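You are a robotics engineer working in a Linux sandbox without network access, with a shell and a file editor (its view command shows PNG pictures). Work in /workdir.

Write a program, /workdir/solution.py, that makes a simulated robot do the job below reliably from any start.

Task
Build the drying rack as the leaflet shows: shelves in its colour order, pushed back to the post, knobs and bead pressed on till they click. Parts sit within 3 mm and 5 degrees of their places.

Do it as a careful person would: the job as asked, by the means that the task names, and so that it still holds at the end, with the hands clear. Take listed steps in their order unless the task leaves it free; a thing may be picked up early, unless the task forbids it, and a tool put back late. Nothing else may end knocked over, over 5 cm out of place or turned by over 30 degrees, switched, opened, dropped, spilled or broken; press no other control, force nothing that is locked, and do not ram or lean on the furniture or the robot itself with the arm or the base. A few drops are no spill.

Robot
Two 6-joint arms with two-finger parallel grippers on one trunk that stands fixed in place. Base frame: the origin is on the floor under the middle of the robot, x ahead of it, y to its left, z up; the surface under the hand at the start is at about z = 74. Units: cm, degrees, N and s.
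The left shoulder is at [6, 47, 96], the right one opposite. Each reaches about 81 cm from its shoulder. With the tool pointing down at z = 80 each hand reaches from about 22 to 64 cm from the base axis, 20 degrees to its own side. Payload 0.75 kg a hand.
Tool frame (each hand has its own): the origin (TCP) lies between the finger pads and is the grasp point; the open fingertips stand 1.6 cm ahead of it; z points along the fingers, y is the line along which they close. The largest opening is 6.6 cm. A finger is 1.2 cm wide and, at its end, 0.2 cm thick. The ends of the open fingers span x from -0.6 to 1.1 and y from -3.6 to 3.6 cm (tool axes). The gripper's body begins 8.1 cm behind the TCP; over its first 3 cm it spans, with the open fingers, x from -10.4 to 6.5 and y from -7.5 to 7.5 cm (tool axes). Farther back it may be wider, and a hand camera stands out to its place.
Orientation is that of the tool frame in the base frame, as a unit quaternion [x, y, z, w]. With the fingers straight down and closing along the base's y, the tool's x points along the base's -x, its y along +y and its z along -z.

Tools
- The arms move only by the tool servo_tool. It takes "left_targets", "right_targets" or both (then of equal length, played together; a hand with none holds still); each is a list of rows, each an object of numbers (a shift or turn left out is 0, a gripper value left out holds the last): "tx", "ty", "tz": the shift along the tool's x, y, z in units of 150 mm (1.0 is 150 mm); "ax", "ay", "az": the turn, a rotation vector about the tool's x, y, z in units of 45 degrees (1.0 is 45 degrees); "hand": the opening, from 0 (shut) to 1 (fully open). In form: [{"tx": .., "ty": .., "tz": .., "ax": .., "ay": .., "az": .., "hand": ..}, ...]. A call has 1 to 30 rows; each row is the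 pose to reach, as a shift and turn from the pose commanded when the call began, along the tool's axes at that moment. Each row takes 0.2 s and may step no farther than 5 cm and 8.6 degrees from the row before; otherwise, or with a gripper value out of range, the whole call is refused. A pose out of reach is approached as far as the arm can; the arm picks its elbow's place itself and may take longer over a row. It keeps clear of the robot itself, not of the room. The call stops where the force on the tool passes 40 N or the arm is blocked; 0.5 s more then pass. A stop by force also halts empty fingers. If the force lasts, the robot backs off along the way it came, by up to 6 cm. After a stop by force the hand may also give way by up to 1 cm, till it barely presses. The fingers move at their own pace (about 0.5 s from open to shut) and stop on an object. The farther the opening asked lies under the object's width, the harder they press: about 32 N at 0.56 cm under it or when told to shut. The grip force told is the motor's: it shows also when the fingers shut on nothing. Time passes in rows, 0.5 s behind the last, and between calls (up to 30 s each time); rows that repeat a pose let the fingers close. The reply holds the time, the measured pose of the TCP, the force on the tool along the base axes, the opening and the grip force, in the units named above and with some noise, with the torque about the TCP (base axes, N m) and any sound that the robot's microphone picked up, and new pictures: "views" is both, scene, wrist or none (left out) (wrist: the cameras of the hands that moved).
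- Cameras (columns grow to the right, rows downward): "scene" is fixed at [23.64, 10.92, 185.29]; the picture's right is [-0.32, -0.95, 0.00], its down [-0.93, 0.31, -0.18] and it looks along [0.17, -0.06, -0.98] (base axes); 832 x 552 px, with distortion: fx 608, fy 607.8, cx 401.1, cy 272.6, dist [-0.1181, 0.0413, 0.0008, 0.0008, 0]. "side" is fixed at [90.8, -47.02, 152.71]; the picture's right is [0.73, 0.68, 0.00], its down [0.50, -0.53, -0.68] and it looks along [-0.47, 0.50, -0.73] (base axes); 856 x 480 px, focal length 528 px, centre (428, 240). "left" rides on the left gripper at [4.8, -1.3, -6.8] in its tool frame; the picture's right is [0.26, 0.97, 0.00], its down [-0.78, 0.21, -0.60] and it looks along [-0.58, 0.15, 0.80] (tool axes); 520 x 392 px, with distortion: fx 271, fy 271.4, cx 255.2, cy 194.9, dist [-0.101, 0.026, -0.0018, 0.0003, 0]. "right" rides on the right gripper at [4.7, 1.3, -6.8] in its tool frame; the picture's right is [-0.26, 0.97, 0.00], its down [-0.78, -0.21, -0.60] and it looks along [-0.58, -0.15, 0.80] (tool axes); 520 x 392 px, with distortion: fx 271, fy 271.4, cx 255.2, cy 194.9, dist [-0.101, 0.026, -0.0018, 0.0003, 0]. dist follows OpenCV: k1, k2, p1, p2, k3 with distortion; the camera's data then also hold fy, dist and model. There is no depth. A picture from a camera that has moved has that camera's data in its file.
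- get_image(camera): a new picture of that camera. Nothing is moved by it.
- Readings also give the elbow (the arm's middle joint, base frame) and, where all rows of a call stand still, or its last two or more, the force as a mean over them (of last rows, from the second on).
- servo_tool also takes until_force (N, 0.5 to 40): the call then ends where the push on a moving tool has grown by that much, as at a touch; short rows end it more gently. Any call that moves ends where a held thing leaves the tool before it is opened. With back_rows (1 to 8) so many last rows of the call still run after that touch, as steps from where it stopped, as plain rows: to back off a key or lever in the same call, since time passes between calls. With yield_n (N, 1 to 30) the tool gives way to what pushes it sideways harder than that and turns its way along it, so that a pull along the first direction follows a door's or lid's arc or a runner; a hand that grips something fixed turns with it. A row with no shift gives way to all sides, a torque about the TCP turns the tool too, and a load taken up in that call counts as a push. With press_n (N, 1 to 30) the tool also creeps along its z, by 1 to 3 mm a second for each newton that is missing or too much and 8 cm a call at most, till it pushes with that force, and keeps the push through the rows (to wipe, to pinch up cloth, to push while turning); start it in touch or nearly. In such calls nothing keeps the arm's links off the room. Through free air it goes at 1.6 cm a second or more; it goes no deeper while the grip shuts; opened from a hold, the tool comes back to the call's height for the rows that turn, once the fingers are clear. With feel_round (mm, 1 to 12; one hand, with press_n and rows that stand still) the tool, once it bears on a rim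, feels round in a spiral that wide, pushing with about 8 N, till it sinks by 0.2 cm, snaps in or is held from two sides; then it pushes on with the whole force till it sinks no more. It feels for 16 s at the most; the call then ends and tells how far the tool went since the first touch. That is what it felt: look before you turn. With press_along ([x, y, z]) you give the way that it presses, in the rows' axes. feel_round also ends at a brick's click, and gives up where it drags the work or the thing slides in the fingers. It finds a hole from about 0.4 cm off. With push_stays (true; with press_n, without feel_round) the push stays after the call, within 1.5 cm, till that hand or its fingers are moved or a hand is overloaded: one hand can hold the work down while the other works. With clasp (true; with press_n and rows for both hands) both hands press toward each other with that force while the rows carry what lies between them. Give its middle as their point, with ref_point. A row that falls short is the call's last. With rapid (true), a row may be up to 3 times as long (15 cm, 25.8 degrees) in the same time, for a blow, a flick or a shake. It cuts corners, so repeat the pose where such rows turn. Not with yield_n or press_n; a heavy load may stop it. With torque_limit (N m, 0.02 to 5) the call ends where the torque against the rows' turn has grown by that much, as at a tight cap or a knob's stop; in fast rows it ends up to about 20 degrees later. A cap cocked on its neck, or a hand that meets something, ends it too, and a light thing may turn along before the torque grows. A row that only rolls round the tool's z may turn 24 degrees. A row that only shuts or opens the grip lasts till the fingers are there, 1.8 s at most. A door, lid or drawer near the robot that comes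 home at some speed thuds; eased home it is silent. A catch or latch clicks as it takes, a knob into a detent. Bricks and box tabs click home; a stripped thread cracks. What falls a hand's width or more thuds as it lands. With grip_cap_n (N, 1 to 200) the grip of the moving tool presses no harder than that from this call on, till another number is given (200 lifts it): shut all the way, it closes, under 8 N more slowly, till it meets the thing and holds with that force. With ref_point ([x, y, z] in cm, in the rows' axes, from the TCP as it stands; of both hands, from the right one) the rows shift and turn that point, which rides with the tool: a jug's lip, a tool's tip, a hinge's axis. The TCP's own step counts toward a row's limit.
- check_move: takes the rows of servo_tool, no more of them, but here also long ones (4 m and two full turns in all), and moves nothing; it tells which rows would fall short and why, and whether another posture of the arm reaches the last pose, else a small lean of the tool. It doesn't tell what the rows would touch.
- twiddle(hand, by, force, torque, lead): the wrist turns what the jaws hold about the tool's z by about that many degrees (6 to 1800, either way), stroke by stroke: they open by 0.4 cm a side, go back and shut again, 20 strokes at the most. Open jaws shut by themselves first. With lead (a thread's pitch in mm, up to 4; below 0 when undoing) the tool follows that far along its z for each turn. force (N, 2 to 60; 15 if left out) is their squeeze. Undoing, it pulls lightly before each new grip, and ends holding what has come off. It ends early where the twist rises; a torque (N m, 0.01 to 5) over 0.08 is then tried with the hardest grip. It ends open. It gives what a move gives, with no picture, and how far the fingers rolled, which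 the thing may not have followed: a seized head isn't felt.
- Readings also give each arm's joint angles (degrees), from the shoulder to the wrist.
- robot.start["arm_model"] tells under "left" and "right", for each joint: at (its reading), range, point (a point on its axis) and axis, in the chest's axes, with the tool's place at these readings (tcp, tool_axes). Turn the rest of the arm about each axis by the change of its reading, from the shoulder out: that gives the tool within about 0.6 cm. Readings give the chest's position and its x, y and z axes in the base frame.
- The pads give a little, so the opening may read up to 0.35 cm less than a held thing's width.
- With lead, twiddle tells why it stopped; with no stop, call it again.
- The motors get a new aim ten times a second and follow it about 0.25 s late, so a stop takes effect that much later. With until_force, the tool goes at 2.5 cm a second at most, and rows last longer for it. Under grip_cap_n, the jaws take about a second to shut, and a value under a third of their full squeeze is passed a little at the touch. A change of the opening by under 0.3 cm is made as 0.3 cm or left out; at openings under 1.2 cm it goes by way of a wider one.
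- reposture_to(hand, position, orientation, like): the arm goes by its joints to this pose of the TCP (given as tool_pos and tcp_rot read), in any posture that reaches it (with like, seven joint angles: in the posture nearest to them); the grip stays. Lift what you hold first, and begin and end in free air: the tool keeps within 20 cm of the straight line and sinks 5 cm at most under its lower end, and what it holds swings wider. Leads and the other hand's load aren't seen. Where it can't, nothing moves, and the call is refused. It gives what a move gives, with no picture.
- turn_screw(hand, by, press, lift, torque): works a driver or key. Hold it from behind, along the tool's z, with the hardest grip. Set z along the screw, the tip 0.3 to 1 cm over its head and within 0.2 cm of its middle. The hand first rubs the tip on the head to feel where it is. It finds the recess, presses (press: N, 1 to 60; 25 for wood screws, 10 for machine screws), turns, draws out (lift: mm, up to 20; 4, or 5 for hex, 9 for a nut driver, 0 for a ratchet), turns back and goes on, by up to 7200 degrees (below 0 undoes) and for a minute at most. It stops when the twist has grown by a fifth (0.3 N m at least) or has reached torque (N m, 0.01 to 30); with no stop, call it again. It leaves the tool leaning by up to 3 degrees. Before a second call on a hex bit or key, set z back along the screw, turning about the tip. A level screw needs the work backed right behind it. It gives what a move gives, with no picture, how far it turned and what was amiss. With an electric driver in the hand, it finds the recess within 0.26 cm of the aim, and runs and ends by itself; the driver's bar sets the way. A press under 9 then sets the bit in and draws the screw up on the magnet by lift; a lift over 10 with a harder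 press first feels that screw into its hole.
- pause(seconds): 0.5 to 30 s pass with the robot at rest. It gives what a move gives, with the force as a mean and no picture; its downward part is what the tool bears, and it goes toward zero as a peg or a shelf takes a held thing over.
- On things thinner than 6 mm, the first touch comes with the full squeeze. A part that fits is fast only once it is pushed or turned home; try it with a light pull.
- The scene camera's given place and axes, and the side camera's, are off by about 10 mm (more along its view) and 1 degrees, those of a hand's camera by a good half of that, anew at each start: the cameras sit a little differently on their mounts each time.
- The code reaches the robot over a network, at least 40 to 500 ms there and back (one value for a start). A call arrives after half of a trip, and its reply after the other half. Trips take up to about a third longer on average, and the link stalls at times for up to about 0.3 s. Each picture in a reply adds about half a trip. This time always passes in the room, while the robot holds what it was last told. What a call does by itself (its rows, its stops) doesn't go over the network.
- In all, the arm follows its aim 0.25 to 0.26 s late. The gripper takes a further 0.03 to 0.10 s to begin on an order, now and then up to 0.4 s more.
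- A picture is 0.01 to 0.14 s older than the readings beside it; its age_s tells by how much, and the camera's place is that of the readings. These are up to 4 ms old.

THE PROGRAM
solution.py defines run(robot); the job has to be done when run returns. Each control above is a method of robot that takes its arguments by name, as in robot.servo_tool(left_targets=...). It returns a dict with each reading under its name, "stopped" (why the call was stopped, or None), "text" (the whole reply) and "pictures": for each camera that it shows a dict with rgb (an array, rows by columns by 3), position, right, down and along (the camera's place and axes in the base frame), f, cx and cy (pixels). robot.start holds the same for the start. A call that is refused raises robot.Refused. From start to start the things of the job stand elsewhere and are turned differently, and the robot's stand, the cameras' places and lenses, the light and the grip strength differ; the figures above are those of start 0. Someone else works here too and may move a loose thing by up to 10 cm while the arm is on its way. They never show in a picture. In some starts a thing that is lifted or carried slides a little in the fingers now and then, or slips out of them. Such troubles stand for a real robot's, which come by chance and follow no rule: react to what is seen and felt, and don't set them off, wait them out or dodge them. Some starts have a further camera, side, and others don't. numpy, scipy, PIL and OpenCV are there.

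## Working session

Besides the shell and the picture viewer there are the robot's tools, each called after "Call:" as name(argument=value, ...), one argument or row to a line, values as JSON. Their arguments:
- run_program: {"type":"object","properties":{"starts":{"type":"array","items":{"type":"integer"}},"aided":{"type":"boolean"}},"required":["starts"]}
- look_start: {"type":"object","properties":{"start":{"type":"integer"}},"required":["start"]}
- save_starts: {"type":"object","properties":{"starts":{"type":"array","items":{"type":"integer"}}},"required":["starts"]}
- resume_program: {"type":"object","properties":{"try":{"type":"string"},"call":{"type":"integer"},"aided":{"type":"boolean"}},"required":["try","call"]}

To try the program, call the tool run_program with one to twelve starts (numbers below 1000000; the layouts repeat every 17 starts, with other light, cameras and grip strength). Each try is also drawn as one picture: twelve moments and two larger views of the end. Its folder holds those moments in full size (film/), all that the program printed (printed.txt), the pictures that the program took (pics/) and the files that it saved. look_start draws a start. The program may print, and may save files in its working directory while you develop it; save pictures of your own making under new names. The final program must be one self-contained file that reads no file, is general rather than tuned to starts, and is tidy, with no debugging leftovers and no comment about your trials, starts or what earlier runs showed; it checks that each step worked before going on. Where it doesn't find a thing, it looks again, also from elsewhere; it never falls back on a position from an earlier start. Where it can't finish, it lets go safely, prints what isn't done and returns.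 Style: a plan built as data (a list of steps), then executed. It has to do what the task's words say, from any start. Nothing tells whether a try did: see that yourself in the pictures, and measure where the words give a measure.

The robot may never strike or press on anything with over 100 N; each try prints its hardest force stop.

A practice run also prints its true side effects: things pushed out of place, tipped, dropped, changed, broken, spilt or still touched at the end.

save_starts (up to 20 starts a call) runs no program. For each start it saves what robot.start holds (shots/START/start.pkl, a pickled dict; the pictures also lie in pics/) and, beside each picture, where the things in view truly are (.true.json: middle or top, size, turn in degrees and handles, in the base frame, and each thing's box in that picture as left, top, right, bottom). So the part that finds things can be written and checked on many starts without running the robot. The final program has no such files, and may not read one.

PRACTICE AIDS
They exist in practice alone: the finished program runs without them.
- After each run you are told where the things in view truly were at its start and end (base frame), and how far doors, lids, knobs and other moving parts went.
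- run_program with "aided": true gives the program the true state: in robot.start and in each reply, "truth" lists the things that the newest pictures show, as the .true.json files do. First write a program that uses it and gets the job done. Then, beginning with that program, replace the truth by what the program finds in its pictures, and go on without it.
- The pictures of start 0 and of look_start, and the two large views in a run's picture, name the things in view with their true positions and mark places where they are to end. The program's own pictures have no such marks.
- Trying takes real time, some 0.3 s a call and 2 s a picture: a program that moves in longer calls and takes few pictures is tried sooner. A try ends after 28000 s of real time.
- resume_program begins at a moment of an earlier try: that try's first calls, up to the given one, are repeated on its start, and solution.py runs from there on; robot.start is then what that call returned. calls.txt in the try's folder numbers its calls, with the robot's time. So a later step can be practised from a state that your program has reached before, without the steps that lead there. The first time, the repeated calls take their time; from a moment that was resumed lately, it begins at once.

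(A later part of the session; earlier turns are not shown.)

```bash
cd /workdir; cat src/h_arms.py src/i_eyes.py src/j_find.py
```

```text
# ------------------------------------------------------------ moving the arms

STIFFNESS = np.array([130.0, 210.0, 220.0, 80.0, 120.0, 20.0]) * 100
PLAY = np.array([0.11, 1.05, 0.33, 0.12, 0.14, 0.14]) * DEG
JITTER = np.array([0.06, 0.08, 0.12, 0.11, 0.14, 0.14]) * DEG
LOCK = 1.4 * DEG
FINGERTIP = np.array([0.38, 0, TIP])


class Trouble(Exception):
    """A step did not go as it should; it may be tried again."""


class Lead:
    """How far one arm's command is ahead of its joints.

    Friction holds a joint until the command leads it by its play. Lead and play are learnt from each free move.
    """

    def __init__(self):
        self.now, self.play = np.zeros(6), PLAY.copy()
        self.cov = np.zeros((6, 2, 2))
        self.cov[:, 1, 1] = (0.2 * PLAY) ** 2
        self.forget()

    def forget(self):
        self.now = np.zeros(6)
        self.cov[:, 0, 0], self.cov[:, 0, 1], self.cov[:, 1, 0] = (0.7 * DEG) ** 2, 0, 0

    def commands(self, q, targets, take_up):
        """The commands that take the joints through the targets, and the way each joint goes last."""
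        lead, way, commands = np.clip(self.now, -1.4 * self.play, 1.4 * self.play), np.zeros(6), []
        if all(abs(target[1] - q[1]) < 0.012 * DEG for target in targets):
            lead[1] = np.clip(lead[1], -0.3 * DEG, 0.3 * DEG)
        for target in targets:
            moves = np.abs(target - q) > 0.012 * DEG
            way = np.where(moves, np.sign(target - q), way)
            before, lead = lead, np.where(moves, way * self.play, lead)
            if take_up and abs(lead[1] - before[1]) > 0.8 * DEG:
                commands.append(q + before + 0.85 * (lead - before))
            q = np.where(moves, target, q)
            commands.append(q + lead)
        return commands, way

    def learn(self, way, travel):
        self.cov[:, 0, 0] += (0.02 * DEG) ** 2 + (0.008 * norm(travel)) ** 2
        self.cov[:, 1, 1] += (min(0.1 * norm(travel), 0.12) * PLAY) ** 2
        for j in np.flatnonzero(way):
            row = np.array([1.0, -way[j]])
            error = way[j] * self.play[j] - self.now[j]
            variance = row @ self.cov[j] @ row + JITTER[j] ** 2 * (1 + 20 * norm(travel))
            gain = self.cov[j] @ row / max(variance, error ** 2 / 6)
            change = gain * error
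            self.cov[j] -= np.outer(gain, row @ self.cov[j])
            self.now[j] += change[0]
            self.play[j] = np.clip(self.play[j] + change[1], 0.5 * PLAY[j], 1.6 * PLAY[j])


class Arms:
    """Both arms, told where the tool is truly to be."""

    def __init__(self, robot, belief):
        self.robot, self.belief = robot, belief
        self.lead = {hand: Lead() for hand in SIDE}
        self.opening, self.clicks = {}, 0
        self.read(robot.start)

    def listen(self, reply):
        self.clicks += any(sound in str(reply.get("heard", "")) for sound in ("snap", "click"))

    def read(self, reply):
        self.reply = reply
        self.listen(reply)
        for hand in SIDE:
            self.read_tool(hand, tool_of(reply, hand), joints_of(reply, hand))
            self.opening[hand] = reply[hand + "_grip_width"]
        return reply

    def read_tool(self, hand, T, rough):
        q = inverse(hand, T, rough)
        q = rough if q is None or np.abs(q - rough).max() > 1.5 * DEG else q
        if hand in self.belief.joints:
            self.lead[hand].now -= q - self.belief.joints[hand]
        self.belief.arm_moved(hand, q)

    def tool(self, hand):
        return self.belief.pose(hand)

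    def posture(self, hand):
        q = inverse(hand, self.tool(hand), self.belief.joints[hand])
        return self.belief.joints[hand] if q is None else q

    def play(self, targets, openings=None, free=True, hold=1):
        """Take the joints of one or both arms through target readings in one call, then hold for some rows."""
        arguments, rapid, ways = {}, False, {}
        before = dict(self.belief.joints)
        for hand, path in targets.items():
            lead = self.lead[hand]
            commands, ways[hand] = lead.commands(before[hand], path, len(targets) == 1 and len(path) < 14)
            commands += commands[-1:] * hold
            poses = [forward(hand, q) for q in [before[hand] + lead.now] + commands]
            rapid |= any(cm > 4.9 or angle > 8.4 * DEG for cm, angle in map(gap, poses, poses[1:]))
            steps = [inv(poses[0]) @ T for T in poses[1:]]
            rows = [dict(zip(("tx", "ty", "tz", "ax", "ay", "az"), map(float, np.r_[D[:3, 3] / 15, w / (45 * DEG)])))
                    for D, w in zip(steps, unwrapped_turns(steps))]
            if openings and openings.get(hand) is not None:
                rows[0]["hand"] = float(np.clip(openings[hand] / OPEN, 0, 1))
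            arguments[hand + "_targets"] = rows
            lead.now = commands[-1] - before[hand]
        if rapid:
            arguments["rapid"] = True
        try:
            reply = self.read(self.robot.servo_tool(**arguments))
        except self.robot.Refused as refusal:
            for hand in targets:
                self.lead[hand].forget()
            raise Trouble("the move was refused: %s" % refusal) from refusal
        hindered = reply["stopped"] or next((reply[key] for key in reply if "out of reach" in key), None)
        for hand in targets:
            if hindered:
                self.lead[hand].forget()
            elif free:
                self.lead[hand].learn(ways[hand], np.abs(self.belief.joints[hand] - before[hand]))
        if hindered:
            raise Trouble("the move was hindered: %s" % hindered)
        return reply

    def reading(self, hand, T, near):
        q = self.belief.reading_for(hand, T, near)
        if q is None or (q < JOINT_LOW).any() or (q > JOINT_HIGH).any():
            raise Trouble("out of the %s arm's reach" % hand)
        return q

    def readings(self, hand, poses, point=None, axis=None):
        """The joint readings for tool poses.

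        If only a point of the tool has to be exact, or an axis through it, the tool rather leans
        a little than stir the stiff shoulder.
        """
        found = [self.belief.joints[hand]]
        for T in poses:
            found.append(self.reading(hand, T, found[-1]))
        turns = [found[0][1] - q[1] for q in found[1:]]
        if point is not None and np.abs(turns).max() < LOCK:
            weights = np.eye(6)
            weights[3:, 3:] = 4 * np.eye(3) if axis is None else 8 * np.eye(3) - 7 * np.outer(axis, axis)
            for q, T, back in zip(found[1:], poses, turns):
                J = weights @ lever(T[:3, :3] @ point) @ jacobian(hand, q)
                q += np.insert(np.linalg.lstsq(np.delete(J, 1, 1), -J[:, 1] * back, rcond=None)[0], 1, back)
        return found[1:]

    def follow(self, hand, postures, opening=None, pace=1.0):
        """Go through postures by straight joint moves, easing into and out of each."""
        path = []
        for a, b in zip(postures, postures[1:]):
            poses = forward(hand, np.linspace(a, b, 7))
            cm, angle = 6 * np.max(list(map(gap, poses, poses[1:])), axis=0)
            count = int(max(cm / 5.0, angle / (11 * DEG), np.abs(b - a).max() / (12 * DEG)) / pace) + 2
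            t = np.arange(1, count + 1) / count
            path += [a + (b - a) * k for k in t - 0.08 * np.sin(2 * np.pi * t)]
        path = [self.reading(hand, forward(hand, q), q) for q in path]
        self.run(hand, path, opening, hold=2)

    def run(self, hand, path, opening=None, free=True, hold=1):
        """Play target readings, in as many calls as they need."""
        parts = np.array_split(np.array(path), (len(path) - 1) // 27 + 1)
        for k, part in enumerate(parts):
            last = k == len(parts) - 1
            self.play({hand: list(part)}, {hand: opening}, free and last, hold * last)

    def line(self, hand, goal, step=2.0, opening=None, free=True, point=None):
        """Take the tool straight to a pose, so many cm a row."""
        start = self.tool(hand)
        cm, angle = gap(start, goal)
        count = int(max(cm / step, angle / (6 * DEG))) + 1
        poses = [blend(start, goal, (k + 1) / count) for k in range(count)]
        self.run(hand, self.readings(hand, poses, point), opening, free)

    def miss(self, hand, goal, point):
        """How far a point that rides with the tool is from where it would be at the goal."""
        return apply(goal, point) - apply(self.tool(hand), point)

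    def settle(self, hand, goal, point, way, within, tries=3):
        """Correct the tool in free air until a point that rides with it lies on a line along a way."""
        for _ in range(tries):
            miss = self.miss(hand, goal, point)
            if norm(miss - 0.75 * way * (way @ miss)) < within:
                break
            self.line(hand, moved(goal, way * min(0.1, max(0.0, -way @ miss))), point=point)

    @staticmethod
    def strained(hand, q, point, force):
        """How far the joints' aims have to lead for a point of the tool to press with a force."""
        arm = forward(hand, q)[:3, :3] @ np.asarray(point, float)
        return jacobian(hand, q).T @ np.r_[force, np.cross(arm, force)] / STIFFNESS

    def grip(self, hand, opening):
        """Open or shut the fingers, and tell where they have stopped."""
        row = {"hand": float(np.clip(opening / OPEN, 0, 1))}
        self.read(self.robot.servo_tool(**{hand + "_targets": [row]}))
        return self.opening[hand]


def unwrapped_turns(steps):
    """Rotation vectors of the steps, each as near as may be to the one before."""
    last = np.zeros(3)
    for D in steps:
        w = rotvec(D[:3, :3])
        other = w * (1 - 2 * np.pi / max(norm(w), 1e-9))
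        last = w if norm(w - last) <= norm(other - last) else other
        yield last
# ------------------------------------------------------------------- seeing

SURE, FAINT = 0.5, 0.38
SHIFTED = spread((0.7, 0.7, 0.15), (2, 2, 7))
SLIPPED = spread((0.9, 0.05, 1.1), (1.5, 8, 1.5))


class Eyes:
    """Fits the things' shapes to pictures and tells the belief."""

    def __init__(self, robot, belief, arms):
        self.robot, self.belief, self.arms = robot, belief, arms
        self.to_tool, self.details = {}, {}
        self.slack = {board: spread((0.5, 0.5, 0.03), (0.1, 0.1, 2)) for board in BOARDS}
        for camera, picture in robot.start["pictures"].items():
            if camera in SIDE:
                self.to_tool[camera] = inv(camera_pose(picture)) @ tool_of(robot.start, camera)
                mount = find_mount(camera, [(View(picture), arms.opening[camera])])[0]
                belief.put(camera + " camera", mount, spread((0.03, 0.03, 0.06), 0.25), camera)
            else:
                T = camera_pose(picture)
                axes = twice(T[:3, :3])
                belief.put(camera + " camera", T, axes @ spread((1.0, 1.0, 1.8), 1.0) @ axes.T)

    def picture(self, camera):
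        reply = self.robot.get_image(camera=camera)
        picture = reply["pictures"][camera]
        self.arms.listen(reply)
        if camera in SIDE:
            self.arms.read_tool(camera, camera_pose(picture) @ self.to_tool[camera], self.belief.joints[camera])
        return View(picture)

    def screens(self, camera, members):
        """What may stand between a camera and some things."""
        belief, found = self.belief, []
        back = inv(belief.pose(camera + " camera"))
        for hand in SIDE:
            if hand == camera:
                found += finger_screens(belief.local[hand + " camera"], self.arms.opening[hand])
            else:
                found.append((arm_boxes(hand, self.arms.posture(hand), self.arms.opening[hand]), back, 0.1))
        return found + [(kind.shape, back @ belief.pose(other), -0.04) for other, kind in KINDS.items()
                        if other in belief.local and other not in (*members, *BOARDS)]

    def members(self, name):
        """The thing and all that is joined to it, with their poses on it."""
        return {other: np.eye(4) if other == name else self.belief.pose(other, name)
                for other in KINDS if self.belief.rides(other, name)}

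    def model(self, camera, name):
        """The edges of a thing with all that is joined to it, or of a detail, and what may hide them from a camera."""
        members, *within = self.details.get(name) or [self.members(name)]
        return Group([(KINDS[other].shape, T) for other, T in members.items()], *within), self.screens(camera, members)

    def mind(self, detail, name, members, middle, reach, cm):
        """Make a frame of the edges within reach of a point of a thing; they may lie so many cm off their place."""
        self.details[detail] = members, middle, reach
        self.belief.put(detail, np.eye(4), spread(cm, 0.001), name)

    def in_fingers(self, name, cov):
        """The covariance of a held thing's pose that comes of its moving about the fingertips."""
        arm = lever(self.belief.local[name][:3, 3] - FINGERTIP)
        return arm @ cov @ arm.T

    def verdicts(self, camera, *names):
        """Take a picture, and tell for each thing what is seen of it."""
        view = self.picture(camera)
        return {name: self.see(camera, view, name) for name in names}

    def look(self, camera, *names):
        """Take a picture, and tell which of the things it shows where they are thought to be, or near there."""
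        return {name for name, seen in self.verdicts(camera, *names).items() if seen}

    def see(self, camera, view, name):
        """True if the thing is found, False if it is missing, None if too little of it can be seen."""
        belief, eye = self.belief, camera + " camera"
        prior, doubt = belief.pose(name, eye), belief.doubt(name, eye)
        axes = twice(belief.pose(belief.parent[name], eye)[:3, :3])
        held = belief.parent[name] in SIDE
        slack = self.in_fingers(name, SLIPPED) if held else self.slack.get(name, SHIFTED)
        (shape, screens), within = self.model(camera, name), name in self.details
        cov = doubt + spread(0.06, 0.2 if within else 0.5)
        match = fit_shape(view, shape, prior, cov, screens)
        if match is None:
            return None
        bold = not within and belief.holder(name) in (None, camera) and len(match.points) > 35
        if bold and match.support < SURE + (0.25 if held else 0.12):
            wide = doubt + axes @ slack @ axes.T
            other = fit_shape(view, shape, prior, wide, screens)
            if other is not None and other.support > match.support + 0.08 and len(other.points) > 30:
                match, cov = other, wide
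        noise, back = self.noise(view, match), twice(match.pose[:3, :3].T)
        seen = belief.likeness(name, eye, back @ noise @ back.T)
        damp = np.linalg.inv(np.eye(6) + match.information @ noise * 0.16)
        information, doubt = damp @ match.information, belief.doubt(seen, eye)
        pull = damp @ ((match.information + np.linalg.inv(cov)) @ offset(prior, match.pose)
                       - match.information @ offset(prior, belief.pose(seen, eye)))
        surprise = pull @ np.linalg.lstsq(information + information @ doubt @ information, pull, rcond=1e-9)[0]
        trace("see", camera, name, view, match, prior, surprise)
        if match.support < (FAINT if surprise < 25 else SURE if bold else np.inf):
            return False
        if surprise > 25:
            belief.loosen(name, slack)
        belief.learn(eye, seen, information, pull)
        return True

    @staticmethod
    def noise(view, match):
        """How far off a match may be because a picture shows edges a little beside the shape's."""
        middle = match.points.mean(0)
        far, sight = norm(middle), unit(middle)
        aside = match.points - np.outer(match.points @ sight, sight)
        _, sizes, ways = np.linalg.svd(aside / np.sqrt(len(aside)), full_matrices=False)
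        size = match.points.std(0).sum() * 0.8
        wide, thin = (0.012 + 0.25 * far / view.focal[0]) / np.clip([size, 1.8 * sizes[1]], 0.2, size)
        axes = lever(match.pose[:3, 3] - middle) @ twice(frame((0, 0, 0), sight, ways[0])[:3, :3])
        across = 0.008 + 0.0006 * far
        return axes @ spread((across, across, far * (thin + 0.001)), 0.08 + 0.6 * np.array([thin, thin, wide]) / DEG) @ axes.T


def trace(*what):
    pass
# ------------------------------------------------------------------ finding

CELL = 0.2
SQUARES = np.dstack(np.meshgrid(np.arange(22, 92, CELL), np.arange(-76, 76, CELL), indexing="ij"))
FACING = -90 * DEG
ICONS = [(-7.8, 17.0, 0), (5.7, 17.0, 0), (19.2, 17.0, 0), (-7.8, 8.4, 0)]


def tint(rgb):
    """A colour apart from its brightness: its red and its blue against its green."""
    level = np.log(rgb + 12.0)
    return level[..., [0, 2]] - level[..., [1]]


def alike(rgb, name):
    """How near colours are to a thing's, from 0 to 1. Paint keeps its hue in any light, but not its depth."""
    wanted = next(np.array(TINTS[word]) for word in name.split() if word in TINTS)
    (a, b), depth = unit(wanted), norm(wanted)
    along, across = np.moveaxis(tint(rgb) @ np.float32([[a, -b], [b, a]]), -1, 0)
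    if depth > 0.55:
        near = np.clip(4 * (along / depth - 0.35), 0, 1) * np.exp(-0.5 * (across / (0.04 + 0.11 * np.abs(along))) ** 2)
    else:
        near = np.exp(-0.5 * (((along - depth) / (0.08 + 0.2 * depth)) ** 2 + (across / (0.08 + 0.1 * depth)) ** 2))
    return near.astype(np.float32)


def is_small(name):
    return KINDS[name].shape.radius < 2


def plan_of(view, camera, height):
    """A picture redrawn as a plan of the table at some height; it is black where the picture ends."""
    P = apply(inv(camera), np.dstack([SQUARES, np.full(SQUARES.shape[:2], height)]))
    return View({"rgb": sample(view.rgb, view.project(P)) * view.shows(P)[..., None], "f": 1, "cx": 0, "cy": 0})


def from_above(shape, rest):
    """The level edges of a lying shape as seen from above, their tangents, and points spread over its top."""
    eye = apply(inv(rest), EZ * 500)
    points, tangents = shape.outline(eye)
    seen = np.flatnonzero(~shape.hides(eye, points, -0.025) & (np.abs(tangents @ rest[2, :3]) < 0.5))
    seen = seen[::len(seen) // 110 + 1]
    corners = apply(rest, shape.corners)
    inner = np.random.default_rng(0).uniform(corners.min(0), corners.max(0), (400, 3)) * [1, 1, 0] - EZ
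    inner = inner[shape.hides(eye, apply(inv(rest), inner), -0.1)][:40]
    return apply(rest, points[seen]), tangents[seen] @ rest[:3, :3].T, inner


def peaks(scores, count, apart):
    """The places in a map of the highest scores that lie so many cells apart."""
    scores = scores.copy()
    for _ in range(count):
        i, j = np.unravel_index(scores.argmax(), scores.shape)
        yield i, j
        scores[max(i - apart, 0):i + apart + 1, max(j - apart, 0):j + apart + 1] = -np.inf


def sweep_outline(view, camera, name, rest, yaws, count):
    """Slide a lying thing's outline and colour over the table: the best scores, with its poses over the floor."""
    shape, pad = KINDS[name].shape, 130
    points, tangents, inner = from_above(shape, rest)
    middle = np.r_[apply(rest, shape.centre)[:2], np.median(points[:, 2])]
    height = TABLE + middle[2] + (0 if name in BOARDS else BOARD / 2)
    plan = plan_of(view, camera, height)
    maps = np.concatenate([plan.edge_map(2) / len(points), [alike(plan.image, name) * plan.rgb.any(2) / len(inner)]])
    maps = np.pad(maps, ((0, 0), (pad, pad), (pad, pad)))
    maps = {(i, j): maps[:, i::2, j::2].copy() for i in (0, 1) for j in (0, 1)}
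    rows, columns = SQUARES[::2, ::2].shape[:2]
    best, turned = np.zeros((2, rows, columns), np.float32)
    for yaw in np.arange(*yaws, 0.5 / shape.radius):
        R = about(2, yaw)
        bins = np.round((np.pi - yaw - np.arctan2(tangents[:, 1], tangents[:, 0])) / np.pi * View.BINS).astype(int) % View.BINS
        cells = np.round((np.r_[points, inner] - middle) @ R[:2].T / CELL).astype(int) + pad
        sums = np.zeros((2, rows, columns), np.float32)
        for k, (i, j) in zip([*bins, *[View.BINS] * len(inner)], cells):
            sums[k // View.BINS] += maps[i % 2, j % 2][k, i // 2:i // 2 + rows, j // 2:j // 2 + columns]
        total = sums[0] * np.sqrt(sums[1])
        turned[total > best] = yaw
        best = np.maximum(best, total)
    return [(best[i, j], flat(*SQUARES[2 * i, 2 * j], 0, turned[i, j]) @ moved(rest, -middle * [1, 1, 0]))
            for i, j in peaks(best, count, int(shape.radius))]


def sweep_colour(view, camera, name, count):
    """Search the table for a lone spot of a thing's colour: the best scores, with its poses over the floor."""
    near = alike(plan_of(view, camera, TABLE + 1.3).image, name)
    x, y = np.mgrid[-14:15, -14:15] * CELL
    far, bearing = np.hypot(x, y), np.arctan2(y, x)
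    sectors = [(far > 2.0) & (far < 2.7) & (np.cos(bearing - a * DEG) > 0.87) for a in range(0, 360, 45)]
    core, *around = [cv2.filter2D(near, -1, mask / mask.sum()) for mask in [far < 0.95, *sectors]]
    scores = cv2.GaussianBlur(core - 0.6 * np.max(around, 0) - np.mean(around, 0), (0, 0), 1.0)
    return [(scores[i, j], shift(*SQUARES[i, j]) @ KINDS[name].rests[0]) for i, j in peaks(scores, count, 9)]


def sweep_leaflet(view, camera):
    """The pose at which the leaflet's rim is brightest against what lies round it."""
    sheet = KINDS["leaflet"].shape
    points, tangents = sheet.points[::20], sheet.tangents[::20]
    outward = np.cross(LEANING[:3, 2], tangents)
    white = np.log(cv2.GaussianBlur(cv2.dilate(view.image.min(2), np.ones((3, 3))), (0, 0), 1.5) + 12)
    grid = np.array([(x, y, TABLE) for x in np.arange(54, 84, 1.2) for y in np.arange(-36, 36, 1.2)])
    best = (-np.inf, None)
    for yaw in FACING + np.arange(-39, 40, 3) * DEG:
        rims = [apply(inv(camera), grid[:, None] + (points + outward * side) @ about(2, yaw).T) for side in (-1.0, 1.5)]
        inside, outside = [sample(white, view.project(P)) for P in rims]
        seen = view.shows(rims[1])
        scores = (np.clip(inside - outside, -0.35, 0.35) * seen).sum(1) / np.sqrt(seen.sum(1) + 10)
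        if scores.max() > best[0]:
            best = scores.max(), flat(*grid[scores.argmax()], yaw)
    return best[1]


def colour_order(view, leaflet):
    """The colours of the knobs in the leaflet's steps, whose pose in the camera's frame is given; None if unclear."""
    patch = np.array([(x, y, 0) for x in np.linspace(-1, 1, 9) for y in np.linspace(-1, 1, 9)])
    P = apply(leaflet @ LEANING, np.array(ICONS)[:, None] + patch)
    if not view.shows(P).all():
        return None
    rgb = sample(view.image, view.project(P))
    scores = {colour: np.sort(alike(rgb, colour))[:, -12:].mean(1) for colour in COLOURS}
    ranked = sorted((sum(scores[c][k] for k, c in enumerate(order)), order) for order in itertools.permutations(COLOURS))
    trace("note", "order %s %.2f" % (ranked[-1][1], ranked[-1][0] - ranked[-2][0]))
    return ranked[-1][1] if ranked[-1][0] > ranked[-2][0] + 0.3 else None


def clutter_in(view, camera):
    """The middles of the squares of the table, 4 cm wide, that something with a colour and a pattern of its own covers."""
    plan = plan_of(view, camera, TABLE + 4)
    seen, tints = plan.rgb.any(2), tint(plan.image)
    bare = np.median(tints[seen & (alike(plan.image, "table") > 0.3)], axis=0)
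    other = cv2.blur(((np.linalg.norm(tints - bare, axis=2) > 0.11) & seen).astype(np.float32), (20, 20))
    pattern = cv2.blur(plan.edge_map(1).max(0), (30, 30))
    rows, columns = np.nonzero(((other > 0.5) & (pattern > 0.2))[10::20, 10::20])
    return np.c_[SQUARES[10::20, 10::20][rows, columns], np.full(len(rows), TABLE + 4)]


def overlap(view, name, T):
    """How well a small part's outline covers the patch of its colour, from 0 to 1; T is its pose in the camera's frame."""
    corners = view.project(apply(T, KINDS[name].shape.corners))
    hull = ConvexHull(corners).equations
    grid = corners.mean(0) + np.dstack(np.mgrid[-20:21, -20:21]) * np.ptp(corners, axis=0).max() / 24
    inside = (grid @ hull[:, :2].T + hull[:, 2]).max(-1) < 0
    near = np.minimum(2 * alike(sample(view.image, grid), name), 1)
    return (near * inside).sum() / np.maximum(near, inside).sum()


def hole_shows(view, name, T):
    """Whether the end of a round part that faces the camera has a hole."""
    out = circle(1.0)[0]
    face = EZ * KINDS[name].shape.corners[:, 2].max() * np.sign(inv(T)[2, 3])
    core, ring = [sample(view.image, view.project(apply(T, face + out * r))[None])[0].sum(1) for r in (0.2, 0.68)]
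    trace("hole", view, name, T, np.percentile(core, 30) / np.median(ring))
    return np.percentile(core, 30) < 0.7 * np.median(ring)
```

```bash
cd /workdir; cat src/k_hands.py
```

```text
# ------------------------------------------------------- taking and carrying

REST = np.array([30, -18, 112, 0, 80, 0]) * DEG
ASIDE = np.array([88, -16, 112, 0, 80, 0]) * DEG
HOVER = 5.5
SPARE = 1.3
LIFT = 3.0
AWKWARD = 5.0
UNSEEN = Boxes.of((26, 60, -80, 80, TABLE, 96), (60, 100, -45, 45, TABLE, 101))
FLAT = spread((50, 50, 0.03), (0.1, 0.1, 500))


@dataclass
class Hold:
    """How a thing is taken: by which hand and grip, turned how where it lies and where it goes."""
    name: str
    hand: str
    grip: Grip
    take: np.ndarray
    put: np.ndarray
    origin: np.ndarray = None


def backed(T, cm):
    return T @ shift(z=-cm)


def lifted(T):
    return [T, moved(T, EZ * LIFT)]


class Hands:
    """Moves that any step needs: getting about, looking, taking and letting go."""

    def __init__(self, robot):
        self.belief = Belief()
        self.arms = Arms(robot, self.belief)
        self.eyes = Eyes(robot, self.belief, self.arms)
        self.fixed, self.clutter = [FURNITURE, UNSEEN], Boxes.of()
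        self.holds, self.latest, self.failed = {}, None, []

    def things(self):
        return [name for name in KINDS if name in self.belief.local]

    def boxes(self, name, origin=None):
        return KINDS[name].boxes.at(self.belief.pose(name, origin))

    def held(self, hand):
        return [name for name in self.things() if self.belief.holder(name) == hand]

    def arm(self, hand):
        return Boxes.join([arm_boxes(hand, self.arms.posture(hand), self.arms.opening[hand])]
                          + [self.boxes(name) for name in self.held(hand)])

    def space(self, hand, opening, touch=(), without=(), more=(), alone=False):
        """What the arm has to keep clear of; alone leaves out the other arm and what either holds."""
        lying = [n for n in self.things() if not self.belief.holder(n) and n not in (*touch, *without)]
        obstacles = self.fixed + [self.clutter] + [self.boxes(n) for n in lying] + list(more) + ([] if alone else [self.arm(OTHER[hand])])
        load = [] if alone else [self.boxes(n, hand) for n in self.held(hand)]
        return Space(hand, opening, obstacles, [self.boxes(n) for n in touch], Boxes.join(load) if load else None)

    def go(self, hand, q, opening=None):
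        """Take the arm to a posture along a clear route."""
        if q is None:
            raise Trouble("out of the %s arm's reach" % hand)
        start = self.arms.posture(hand)
        if joint_way(start, q) < 0.5 and opening is None:
            return
        width = max(self.arms.opening[hand], opening or 0)

        def plan():
            apart = arm_boxes(hand, q, width).room(self.arm(OTHER[hand])).min() > 0.8
            return self.space(hand, width).route(start, q) if apart else None

        route = plan()
        if route is None and not self.held(OTHER[hand]) and not self.resting(OTHER[hand]):
            self.rest(OTHER[hand])
            route = plan()
        if route is None:
            raise NoWay("no clear way for the %s arm" % hand)
        self.arms.follow(hand, route, opening, 0.8 if self.held(hand) else 1.2)

    def travel(self, hand, goal, opening=None):
        self.go(hand, posture(hand, goal), opening)

    def rest(self, hand, where=REST):
        self.go(hand, where * [-SIDE[hand], 1, 1, 1, 1, 1])

    def resting(self, hand):
        return any(joint_way(self.arms.posture(hand), q * [-SIDE[hand], 1, 1, 1, 1, 1]) < 4 for q in (REST, ASIDE))

    def sweep(self, hand, poses, opening):
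        """The room that an arm takes up at some tool poses."""
        postures = [posture(hand, T) for T in poses]
        return Boxes.join([arm_boxes(hand, q, opening) for q in postures if q is not None])

    def make_way(self, hand, poses):
        """Put the other arm to rest if it stands where this one is to work."""
        if not self.held(OTHER[hand]) and self.arm(OTHER[hand]).room(self.sweep(hand, poses, OPEN)).min() < 2.5:
            self.rest(OTHER[hand])

    def viewpoints(self, hand, points, far, way=None, avoid=(), screens=()):
        """Postures from which the hand's camera sees the points, the best first.

        The first points count most; way is the wanted line of sight, and the longer, the more it is wanted.
        """
        points = np.reshape(points, (-1, 3))
        middle, mount = points.mean(0), self.belief.local[hand + " camera"]
        outward = math.atan2(*(middle - shoulder(hand))[1::-1])
        sight = mount[:3, :3] @ unit([0, -0.3, 1])
        leans = [(0, 0), (20, 180)] + [(tilt, swing) for tilt in (20, 40, 60) for swing in (-50, -25, 0, 25, 50)]
        tilt, swing, roll, cm = np.array([(*lean, roll, cm) for lean in leans for roll in range(0, 360, 20)
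                                          for cm in (far, far * 1.25, far * 1.55)]).T
        R = about(2, outward + swing * DEG) @ about(1, np.pi - tilt * DEG) @ about(2, roll * DEG)
        found, good = postures_for(hand, pose(middle - R @ mount[:3, 3] - R @ sight * cm[:, None], R))
        costs = 0.5 * strain(found) + joint_way(self.arms.posture(hand), found) / 60 + (cm / far - 1) * 1.5
        costs += 0 if way is None else 6 * (norm(way) - R @ sight @ way)
        found, costs = found[good], costs[good]
        if not len(found):
            return []
        room = self.space(hand, OPEN, more=avoid).room(found)
        blocks = Boxes.join([self.boxes(n) for n in self.things() if n not in BOARDS
                             and self.belief.holder(n) is None] + list(screens))
        good = []
        for cost, q, left in zip(costs, found, room):
            if left >= SAFE_GAP:
                T = forward(hand, q)
                eye = apply(T, mount[:3, 3])
                near = points + unit(eye - points) * 0.6
                hidden = Boxes.join([blocks, finger_boxes(OPEN - 1).at(T), finger_boxes(OPEN).at(T)]).hides(eye, near, -0.05)
                seen = apply(inv(T @ mount), points)
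                hidden |= (np.abs(seen[:, :2]) > seen[:, 2:] * [0.85, 0.66]).any(1)
                lost = np.average(hidden, weights=1 / (1.0 + np.arange(len(points))))
                if lost < 0.6:
                    good.append((cost + 8 * lost, q))
        return [q for _, q in sorted(good, key=lambda item: item[0])]

    def watch(self, hand, points, far=18, way=None, avoid=(), screens=()):
        """Take an empty hand's camera to where it sees the points; False if there is no such place."""
        for q in [] if self.held(hand) else self.viewpoints(hand, points, far, way, avoid, screens)[:2]:
            try:
                self.go(hand, q, OPEN)
                return True
            except NoWay:
                continue
        return False

    @staticmethod
    def rate(space, tools):
        """How much each line of tool poses is disliked, without bound if it cannot be had; it is entered at its first."""
        _, across, down = np.moveaxis(tools[..., 0, 2, :3], -1, 0)
        postures, good = line_postures(space.hand, np.concatenate([backed(tools[..., :1, :, :], HOVER * 0.8), tools], -3))
        strains = strain(postures)
        costs = strains[..., 1] + 0.4 * strains.max(-1) + 6 * np.abs(across)
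        good = good[..., -1] & (np.abs(across) < 0.5) & (down < -0.4)
        if good.any():
            rooms = space.rooms(postures[good].reshape(-1, 6)).reshape(3, good.sum(), -1).min(2)
            fingers, body = rooms[0], rooms[1:].min(0)
            costs[good] += 2 * np.maximum(0.1 - fingers, 0) + 12 * np.maximum(-fingers, 0) + 1.2 * np.maximum(1.6 - body, 0) ** 2
            good[good] = (fingers > -0.35) & (body > 0)
        return np.where(good, costs, np.inf)

    def options(self, name, path, hands=tuple(SIDE), more=(), without=()):
        """The ways to hold a thing at path[0] and along the other poses: cost and turn by hand and grip."""
        kind, found = KINDS[name], {}
        opening = min(OPEN, max(grip.width for grip in kind.grips) + SPARE)
        tools = np.array(path) @ (np.array(kind.turns) @ np.array([[grip.tool] for grip in kind.grips]))[:, :, None]
        for hand in hands:
            space = self.space(hand, opening, without=[name, *without], more=more, alone=True)
            space.all = Boxes.join([space.all, kind.boxes.at(path[0])])
            for number, costs in enumerate(self.rate(space, tools)):
                if np.isfinite(costs.min()):
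                    grip = kind.grips[number]
                    shun = sum(1.0 + 1.5 * (hold.grip is grip) for hold in self.failed if (hold.name, hold.hand) == (name, hand))
                    found[hand, number] = costs.min() + grip.cost / 2 + shun / 2, kind.turns[costs.argmin()]
        return found

    def ground(self, points):
        """The height of the table or board under each point."""
        on = [(np.abs(apply(inv(self.belief.pose(n)), points)[..., :2]) < BOARD_HALF).all(-1)
              for n in BOARDS if n in self.belief.local]
        return TABLE + BOARD * np.any(on, axis=0)

    def spots(self, name):
        """Poses in which the thing can be set down, clear of all else and near to either hand."""
        kind, found = KINDS[name], []
        others = Boxes.join([self.clutter] + [self.boxes(n)[int(n in BOARDS):] for n in self.things()
                                                                if not self.belief.rides(n, name)])
        grid = np.array([(x, y, 0) for x in np.arange(30, 58, 2.0) for y in np.arange(-50, 51, 2.0)])
        outline = kind.shape.corners - kind.shape.centre
        for rest in kind.rests:
            spins = len(kind.turns) > 4 and abs(rest[2, 2]) > 0.9
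            for R in [turn(EZ, a * DEG) @ rest for a in range(0, 1 if spins else 360, 45)]:
                under = self.ground(grid[:, None] + (outline + unit(outline) * 0.8) @ R[:3, :3].T)
                middle = apply(R, kind.shape.centre) * [1, 1, 0]
                poses = np.array([moved(R, p - middle + EZ * z) for p, z in zip(grid, under[:, 0])])
                room = kind.boxes.at(poses).room(others).reshape(len(poses), -1).min(1)
                costs = np.linalg.norm(grid - [[(40, 16, 0)], [(40, -16, 0)], [(34, 0, 0)]], axis=2) - 6 * room
                costs[:, (room < 0.8) | (np.ptp(under, axis=1) > 0)] = np.inf
                found += [poses[index] for index in set(costs.argmin(1)) if np.isfinite(costs.min())]
        return found

    def choose(self, name, path, hands=tuple(SIDE), more=()):
        """How to take a thing toward path[0], and where to set it down on the way if one hold will not do."""
        places = [self.belief.pose(name), None]
        options = [self.options(name, lifted(places[0])), self.options(name, path, hands, more)]

        def best(i, j):
            return min([(options[i][key][0] + options[j][key][0], key) for key in options[i] if key in options[j]],
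                       default=(np.inf, None))

        if best(0, 1)[0] > AWKWARD and options[0] and options[1]:
            places += self.spots(name)
            options += [self.options(name, lifted(T)) for T in places[2:]]
        stops = shortest_path([[best(i, j)[0] + AWKWARD * 0.7 for j in range(len(places))] for i in range(len(places))])
        if stops is None:
            raise Missing(name, "cannot be taken to its place as it lies")
        hand, number = key = best(0, stops[1])[1]
        take, put = options[0][key][1], options[stops[1]][key][1]
        trace("note", "choice %s %s cost %.1f grip %d stops %d" % (name, hand, best(0, stops[1])[0], number, len(stops)))
        return Hold(name, hand, KINDS[name].grips[number], take, put @ inv(take)), places[stops[1]]

    def pinch(self, hold):
        """Bring the fingers to a thing, by sight, and shut them on it."""
        name, hand, arms, width = hold.name, hold.hand, self.arms, hold.grip.width

        def goal():
            return self.belief.pose(name) @ hold.take @ hold.grip.tool

        self.make_way(hand, [goal(), backed(goal(), HOVER)])
        for _ in range(3):
            before = goal()
            self.travel(hand, backed(before, HOVER * 0.8), OPEN)
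            if not self.eyes.look(hand, name):
                raise Missing(name)
            if gap(before, goal())[0] < 1.2 and gap(before, goal())[1] < 10 * DEG:
                break
        arms.line(hand, backed(goal(), 3.0), 0.9, min(OPEN, width + self.spare(name)))
        arms.line(hand, backed(goal(), 1.7), 0.7, point=FINGERTIP)
        arms.settle(hand, backed(goal(), 1.6), FINGERTIP, goal()[:3, 2], 0.1)
        arms.line(hand, goal(), 0.6, free=False, point=FINGERTIP)
        trace("miss", "take", arms.miss(hand, goal(), FINGERTIP))
        if 0.35 < norm(arms.miss(hand, goal(), FINGERTIP)) < 0.8:
            arms.line(hand, goal(), 0.3, free=False, point=FINGERTIP)
        if norm(arms.miss(hand, goal(), FINGERTIP)) > 0.45:
            arms.line(hand, backed(goal(), HOVER * 0.8), free=False)
            self.belief.loosen(name, SHIFTED / 4)
            raise Trouble("the fingers did not get down to the " + name)
        arms.settle(hand, goal(), FINGERTIP, goal()[:3, 2], 0.12, 1)
        found = arms.grip(hand, 0)
        trace("note", "grip %s %.2f for %.2f, force %s" % (name, found, width, arms.reply[hand + "_gripper_force"]))
        if not width - 0.6 < found < width + 0.3:
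            arms.grip(hand, width + self.spare(name))
            arms.line(hand, backed(arms.tool(hand), HOVER * 0.8))
            self.belief.loosen(name, SHIFTED)
            raise Trouble("the fingers did not shut on the %s as they should" % name)

    def take(self, hold):
        """Pinch a thing; from now on it rides with the hand."""
        name, self.latest = hold.name, hold
        self.pinch(hold)
        self.holds[name] = hold
        hold.origin = None if self.belief.parent[name] else self.belief.pose(name)
        self.belief.attach(name, hold.hand)
        self.belief.loosen(name, self.eyes.in_fingers(name, spread((0.03, 0.1, 0.03), (1.0, 0.7, 1.0))))
        self.centre_in_fingers(name, inv(hold.take @ hold.grip.tool))

    @staticmethod
    def spare(name):
        return 0.55 if name == "base" else SPARE

    def centre_in_fingers(self, name, planned):
        """Shut fingers have the thing midway between them, with its faces along theirs."""
        belief = self.belief
        now = belief.local[name]
        rows = lever(FINGERTIP - now[:3, 3])
        d = rows @ offset(now, planned)
        information = np.diag([0, 1 / 0.03 ** 2, 0, 1 / (0.8 * DEG) ** 2, 0, 1 / (0.8 * DEG) ** 2])
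        belief.learn(belief.parent[name], name, rows.T @ information @ rows, rows.T @ information @ d)

    def lift(self, hold):
        """Raise a thing clear of where it lay, and see how it sits in the fingers."""
        height = self.belief.pose(hold.name)[2, 3] + LIFT
        for _ in range(3):
            rise = height - self.belief.pose(hold.name)[2, 3]
            if rise < 0.6:
                break
            self.arms.line(hold.hand, moved(self.arms.tool(hold.hand), EZ * rise), 0.8, free=False)
            self.eyes.look(hold.hand, hold.name)

    def set_down(self, hold, place):
        """Put a held thing down on the table or a board."""
        hand = hold.hand

        def goal(high):
            return moved(place @ hold.put @ inv(self.belief.local[hold.name]), EZ * high)

        self.make_way(hand, [goal(0), goal(LIFT)])
        self.travel(hand, goal(LIFT))
        self.eyes.look(hand, hold.name)
        self.arms.line(hand, goal(0.8), 0.8)
        self.arms.line(hand, goal(-0.15), 0.3, free=False)
        self.let_go(hold)
        self.belief.loosen(hold.name, spread(0.3, 5))
        self.belief.assume(None, hold.name, place @ hold.put, FLAT)
        self.arms.grip(hand, OPEN)
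        if not self.eyes.look(hand, hold.name):
            raise Missing(hold.name)

    def suit(self, hold, path, more=()):
        """Turn a held thing, as it truly sits in the fingers, the best way for a path; False if no way will do."""
        turns = np.array(KINDS[hold.name].turns)
        space = self.space(hold.hand, hold.grip.width + SPARE, more=more, alone=True)
        costs = self.rate(space, np.array(path) @ (turns @ inv(self.belief.local[hold.name]))[:, None])
        hold.put = turns[costs.argmin()]
        return np.isfinite(costs.min())

    def put_aside(self, hold):
        """Put a held thing back where it was or into its holder, or else where there is room for it."""
        name = hold.name
        home = self.belief.pose(HOLDERS[name][0]) @ HOLDERS[name][1] if name in HOLDERS else None
        for place in (hold.origin, home, *self.spots(name)):
            if place is not None and self.suit(hold, lifted(place)):
                return self.set_down(hold, place)
        self.rest(hold.hand)
        poses = moved(self.arms.tool(hold.hand), -np.outer(np.arange(0, 30, 0.3), EZ))
        postures, good = line_postures(hold.hand, poses)
        clear = np.logical_and.accumulate(good & (self.space(hold.hand, hold.grip.width).room(postures) > 0))
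        self.arms.line(hold.hand, poses[max(clear.sum() - 1, 0)], 0.8, free=False)
        self.let_go(hold)
        raise Missing(name, "was put down as it hung")

    def touch(self, name, point, way, hands=tuple(SIDE), more=(), depth=0.0):
        """Bring shut fingers along a way to a point of a thing, and so far on; tell the hand and its foremost point."""
        tools = np.array([frame((0, 0, 0), math.sin(tilt) * heading(swing) - math.cos(tilt) * EZ, flip * heading(swing + np.pi / 2))
                          for tilt in np.arange(0, 61, 10) * DEG for swing in np.arange(24) * 15 * DEG for flip in (1, -1)])
        tools = tools[(tools[:, :3, 2] @ way > 0.4) & (np.abs(tools[:, :3, 1] @ way) < 0.4)]
        tips = FINGERTIP + np.outer(np.clip(1.5 * tools[:, :3, 0] @ way, -0.49, 0.49), EX)
        tools[:, :3, 3] = -np.einsum("nij,nj->ni", tools[:, :3, :3], tips)

        def lines(shorts):
            return np.stack([moved(tools, apply(self.belief.pose(name), point) - way * d) for d in shorts], 1)

        riders = [other for other in self.things() if self.belief.rides(other, name)]
        costs = {hand: self.rate(self.space(hand, 0, riders, more=more, alone=True), lines([1.5, 0]))
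                 + 0.05 * joint_way(self.arms.posture(hand), postures_for(hand, lines([0])[:, 0])[0])
                 + 2 * (1 - tools[:, :3, 2] @ way) for hand in hands if not self.held(hand)}
        hand = min(costs, key=lambda key: costs[key].min(), default=None)
        if not hand or not np.isfinite(costs[hand].min()):
            raise Trouble("no hand can push the " + name)
        best = costs[hand].argmin()
        start = lines([2.5])[best, 0]
        if len(hands) > 1:
            self.make_way(hand, [start, backed(start, HOVER)])
        self.travel(hand, backed(start, 1.5), OPEN)
        if not self.eyes.look(hand, name):
            raise Missing(name)
        self.arms.grip(hand, 0)
        start, near, end = lines([2.0, 0.7, -depth])[best]
        self.arms.line(hand, start, 0.8)
        self.arms.line(hand, near, 0.6, point=tips[best])
        self.arms.settle(hand, near, tips[best], way, 0.15, 1)
        self.arms.line(hand, end, 0.25, free=False, point=tips[best])
        trace("miss", "poke", self.arms.miss(hand, end, tips[best]))
        return hand, tips[best]

    def draw_back(self, hand, way):
        """Take shut fingers away from what they have pushed along a way, and open them."""
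        self.arms.line(hand, backed(moved(self.arms.tool(hand), -way * 2.2), 2.0), 0.8, free=False)
        self.arms.grip(hand, OPEN)

    def let_go(self, hold, parent=None):
        """Leave a held thing where it is."""
        del self.holds[hold.name]
        self.belief.attach(hold.name, parent)
        self.belief.loosen(hold.name, spread(0.08, 1.0))
        self.withdraw(hold)

    def withdraw(self, hold):
        """Open the fingers and draw them back."""
        hand = hold.hand
        self.arms.grip(hand, min(OPEN, hold.grip.width + self.spare(hold.name)))
        self.arms.line(hand, backed(self.arms.tool(hand), HOVER * 0.75), 1.0, free=False)


class NoWay(Trouble):
    """An arm cannot get to where it is wanted."""


class Missing(Trouble):
    """A thing is not where it was thought to be."""

    def __init__(self, name, how="is not where it was"):
        super().__init__("the %s %s" % (name, how))
        self.name = name
```

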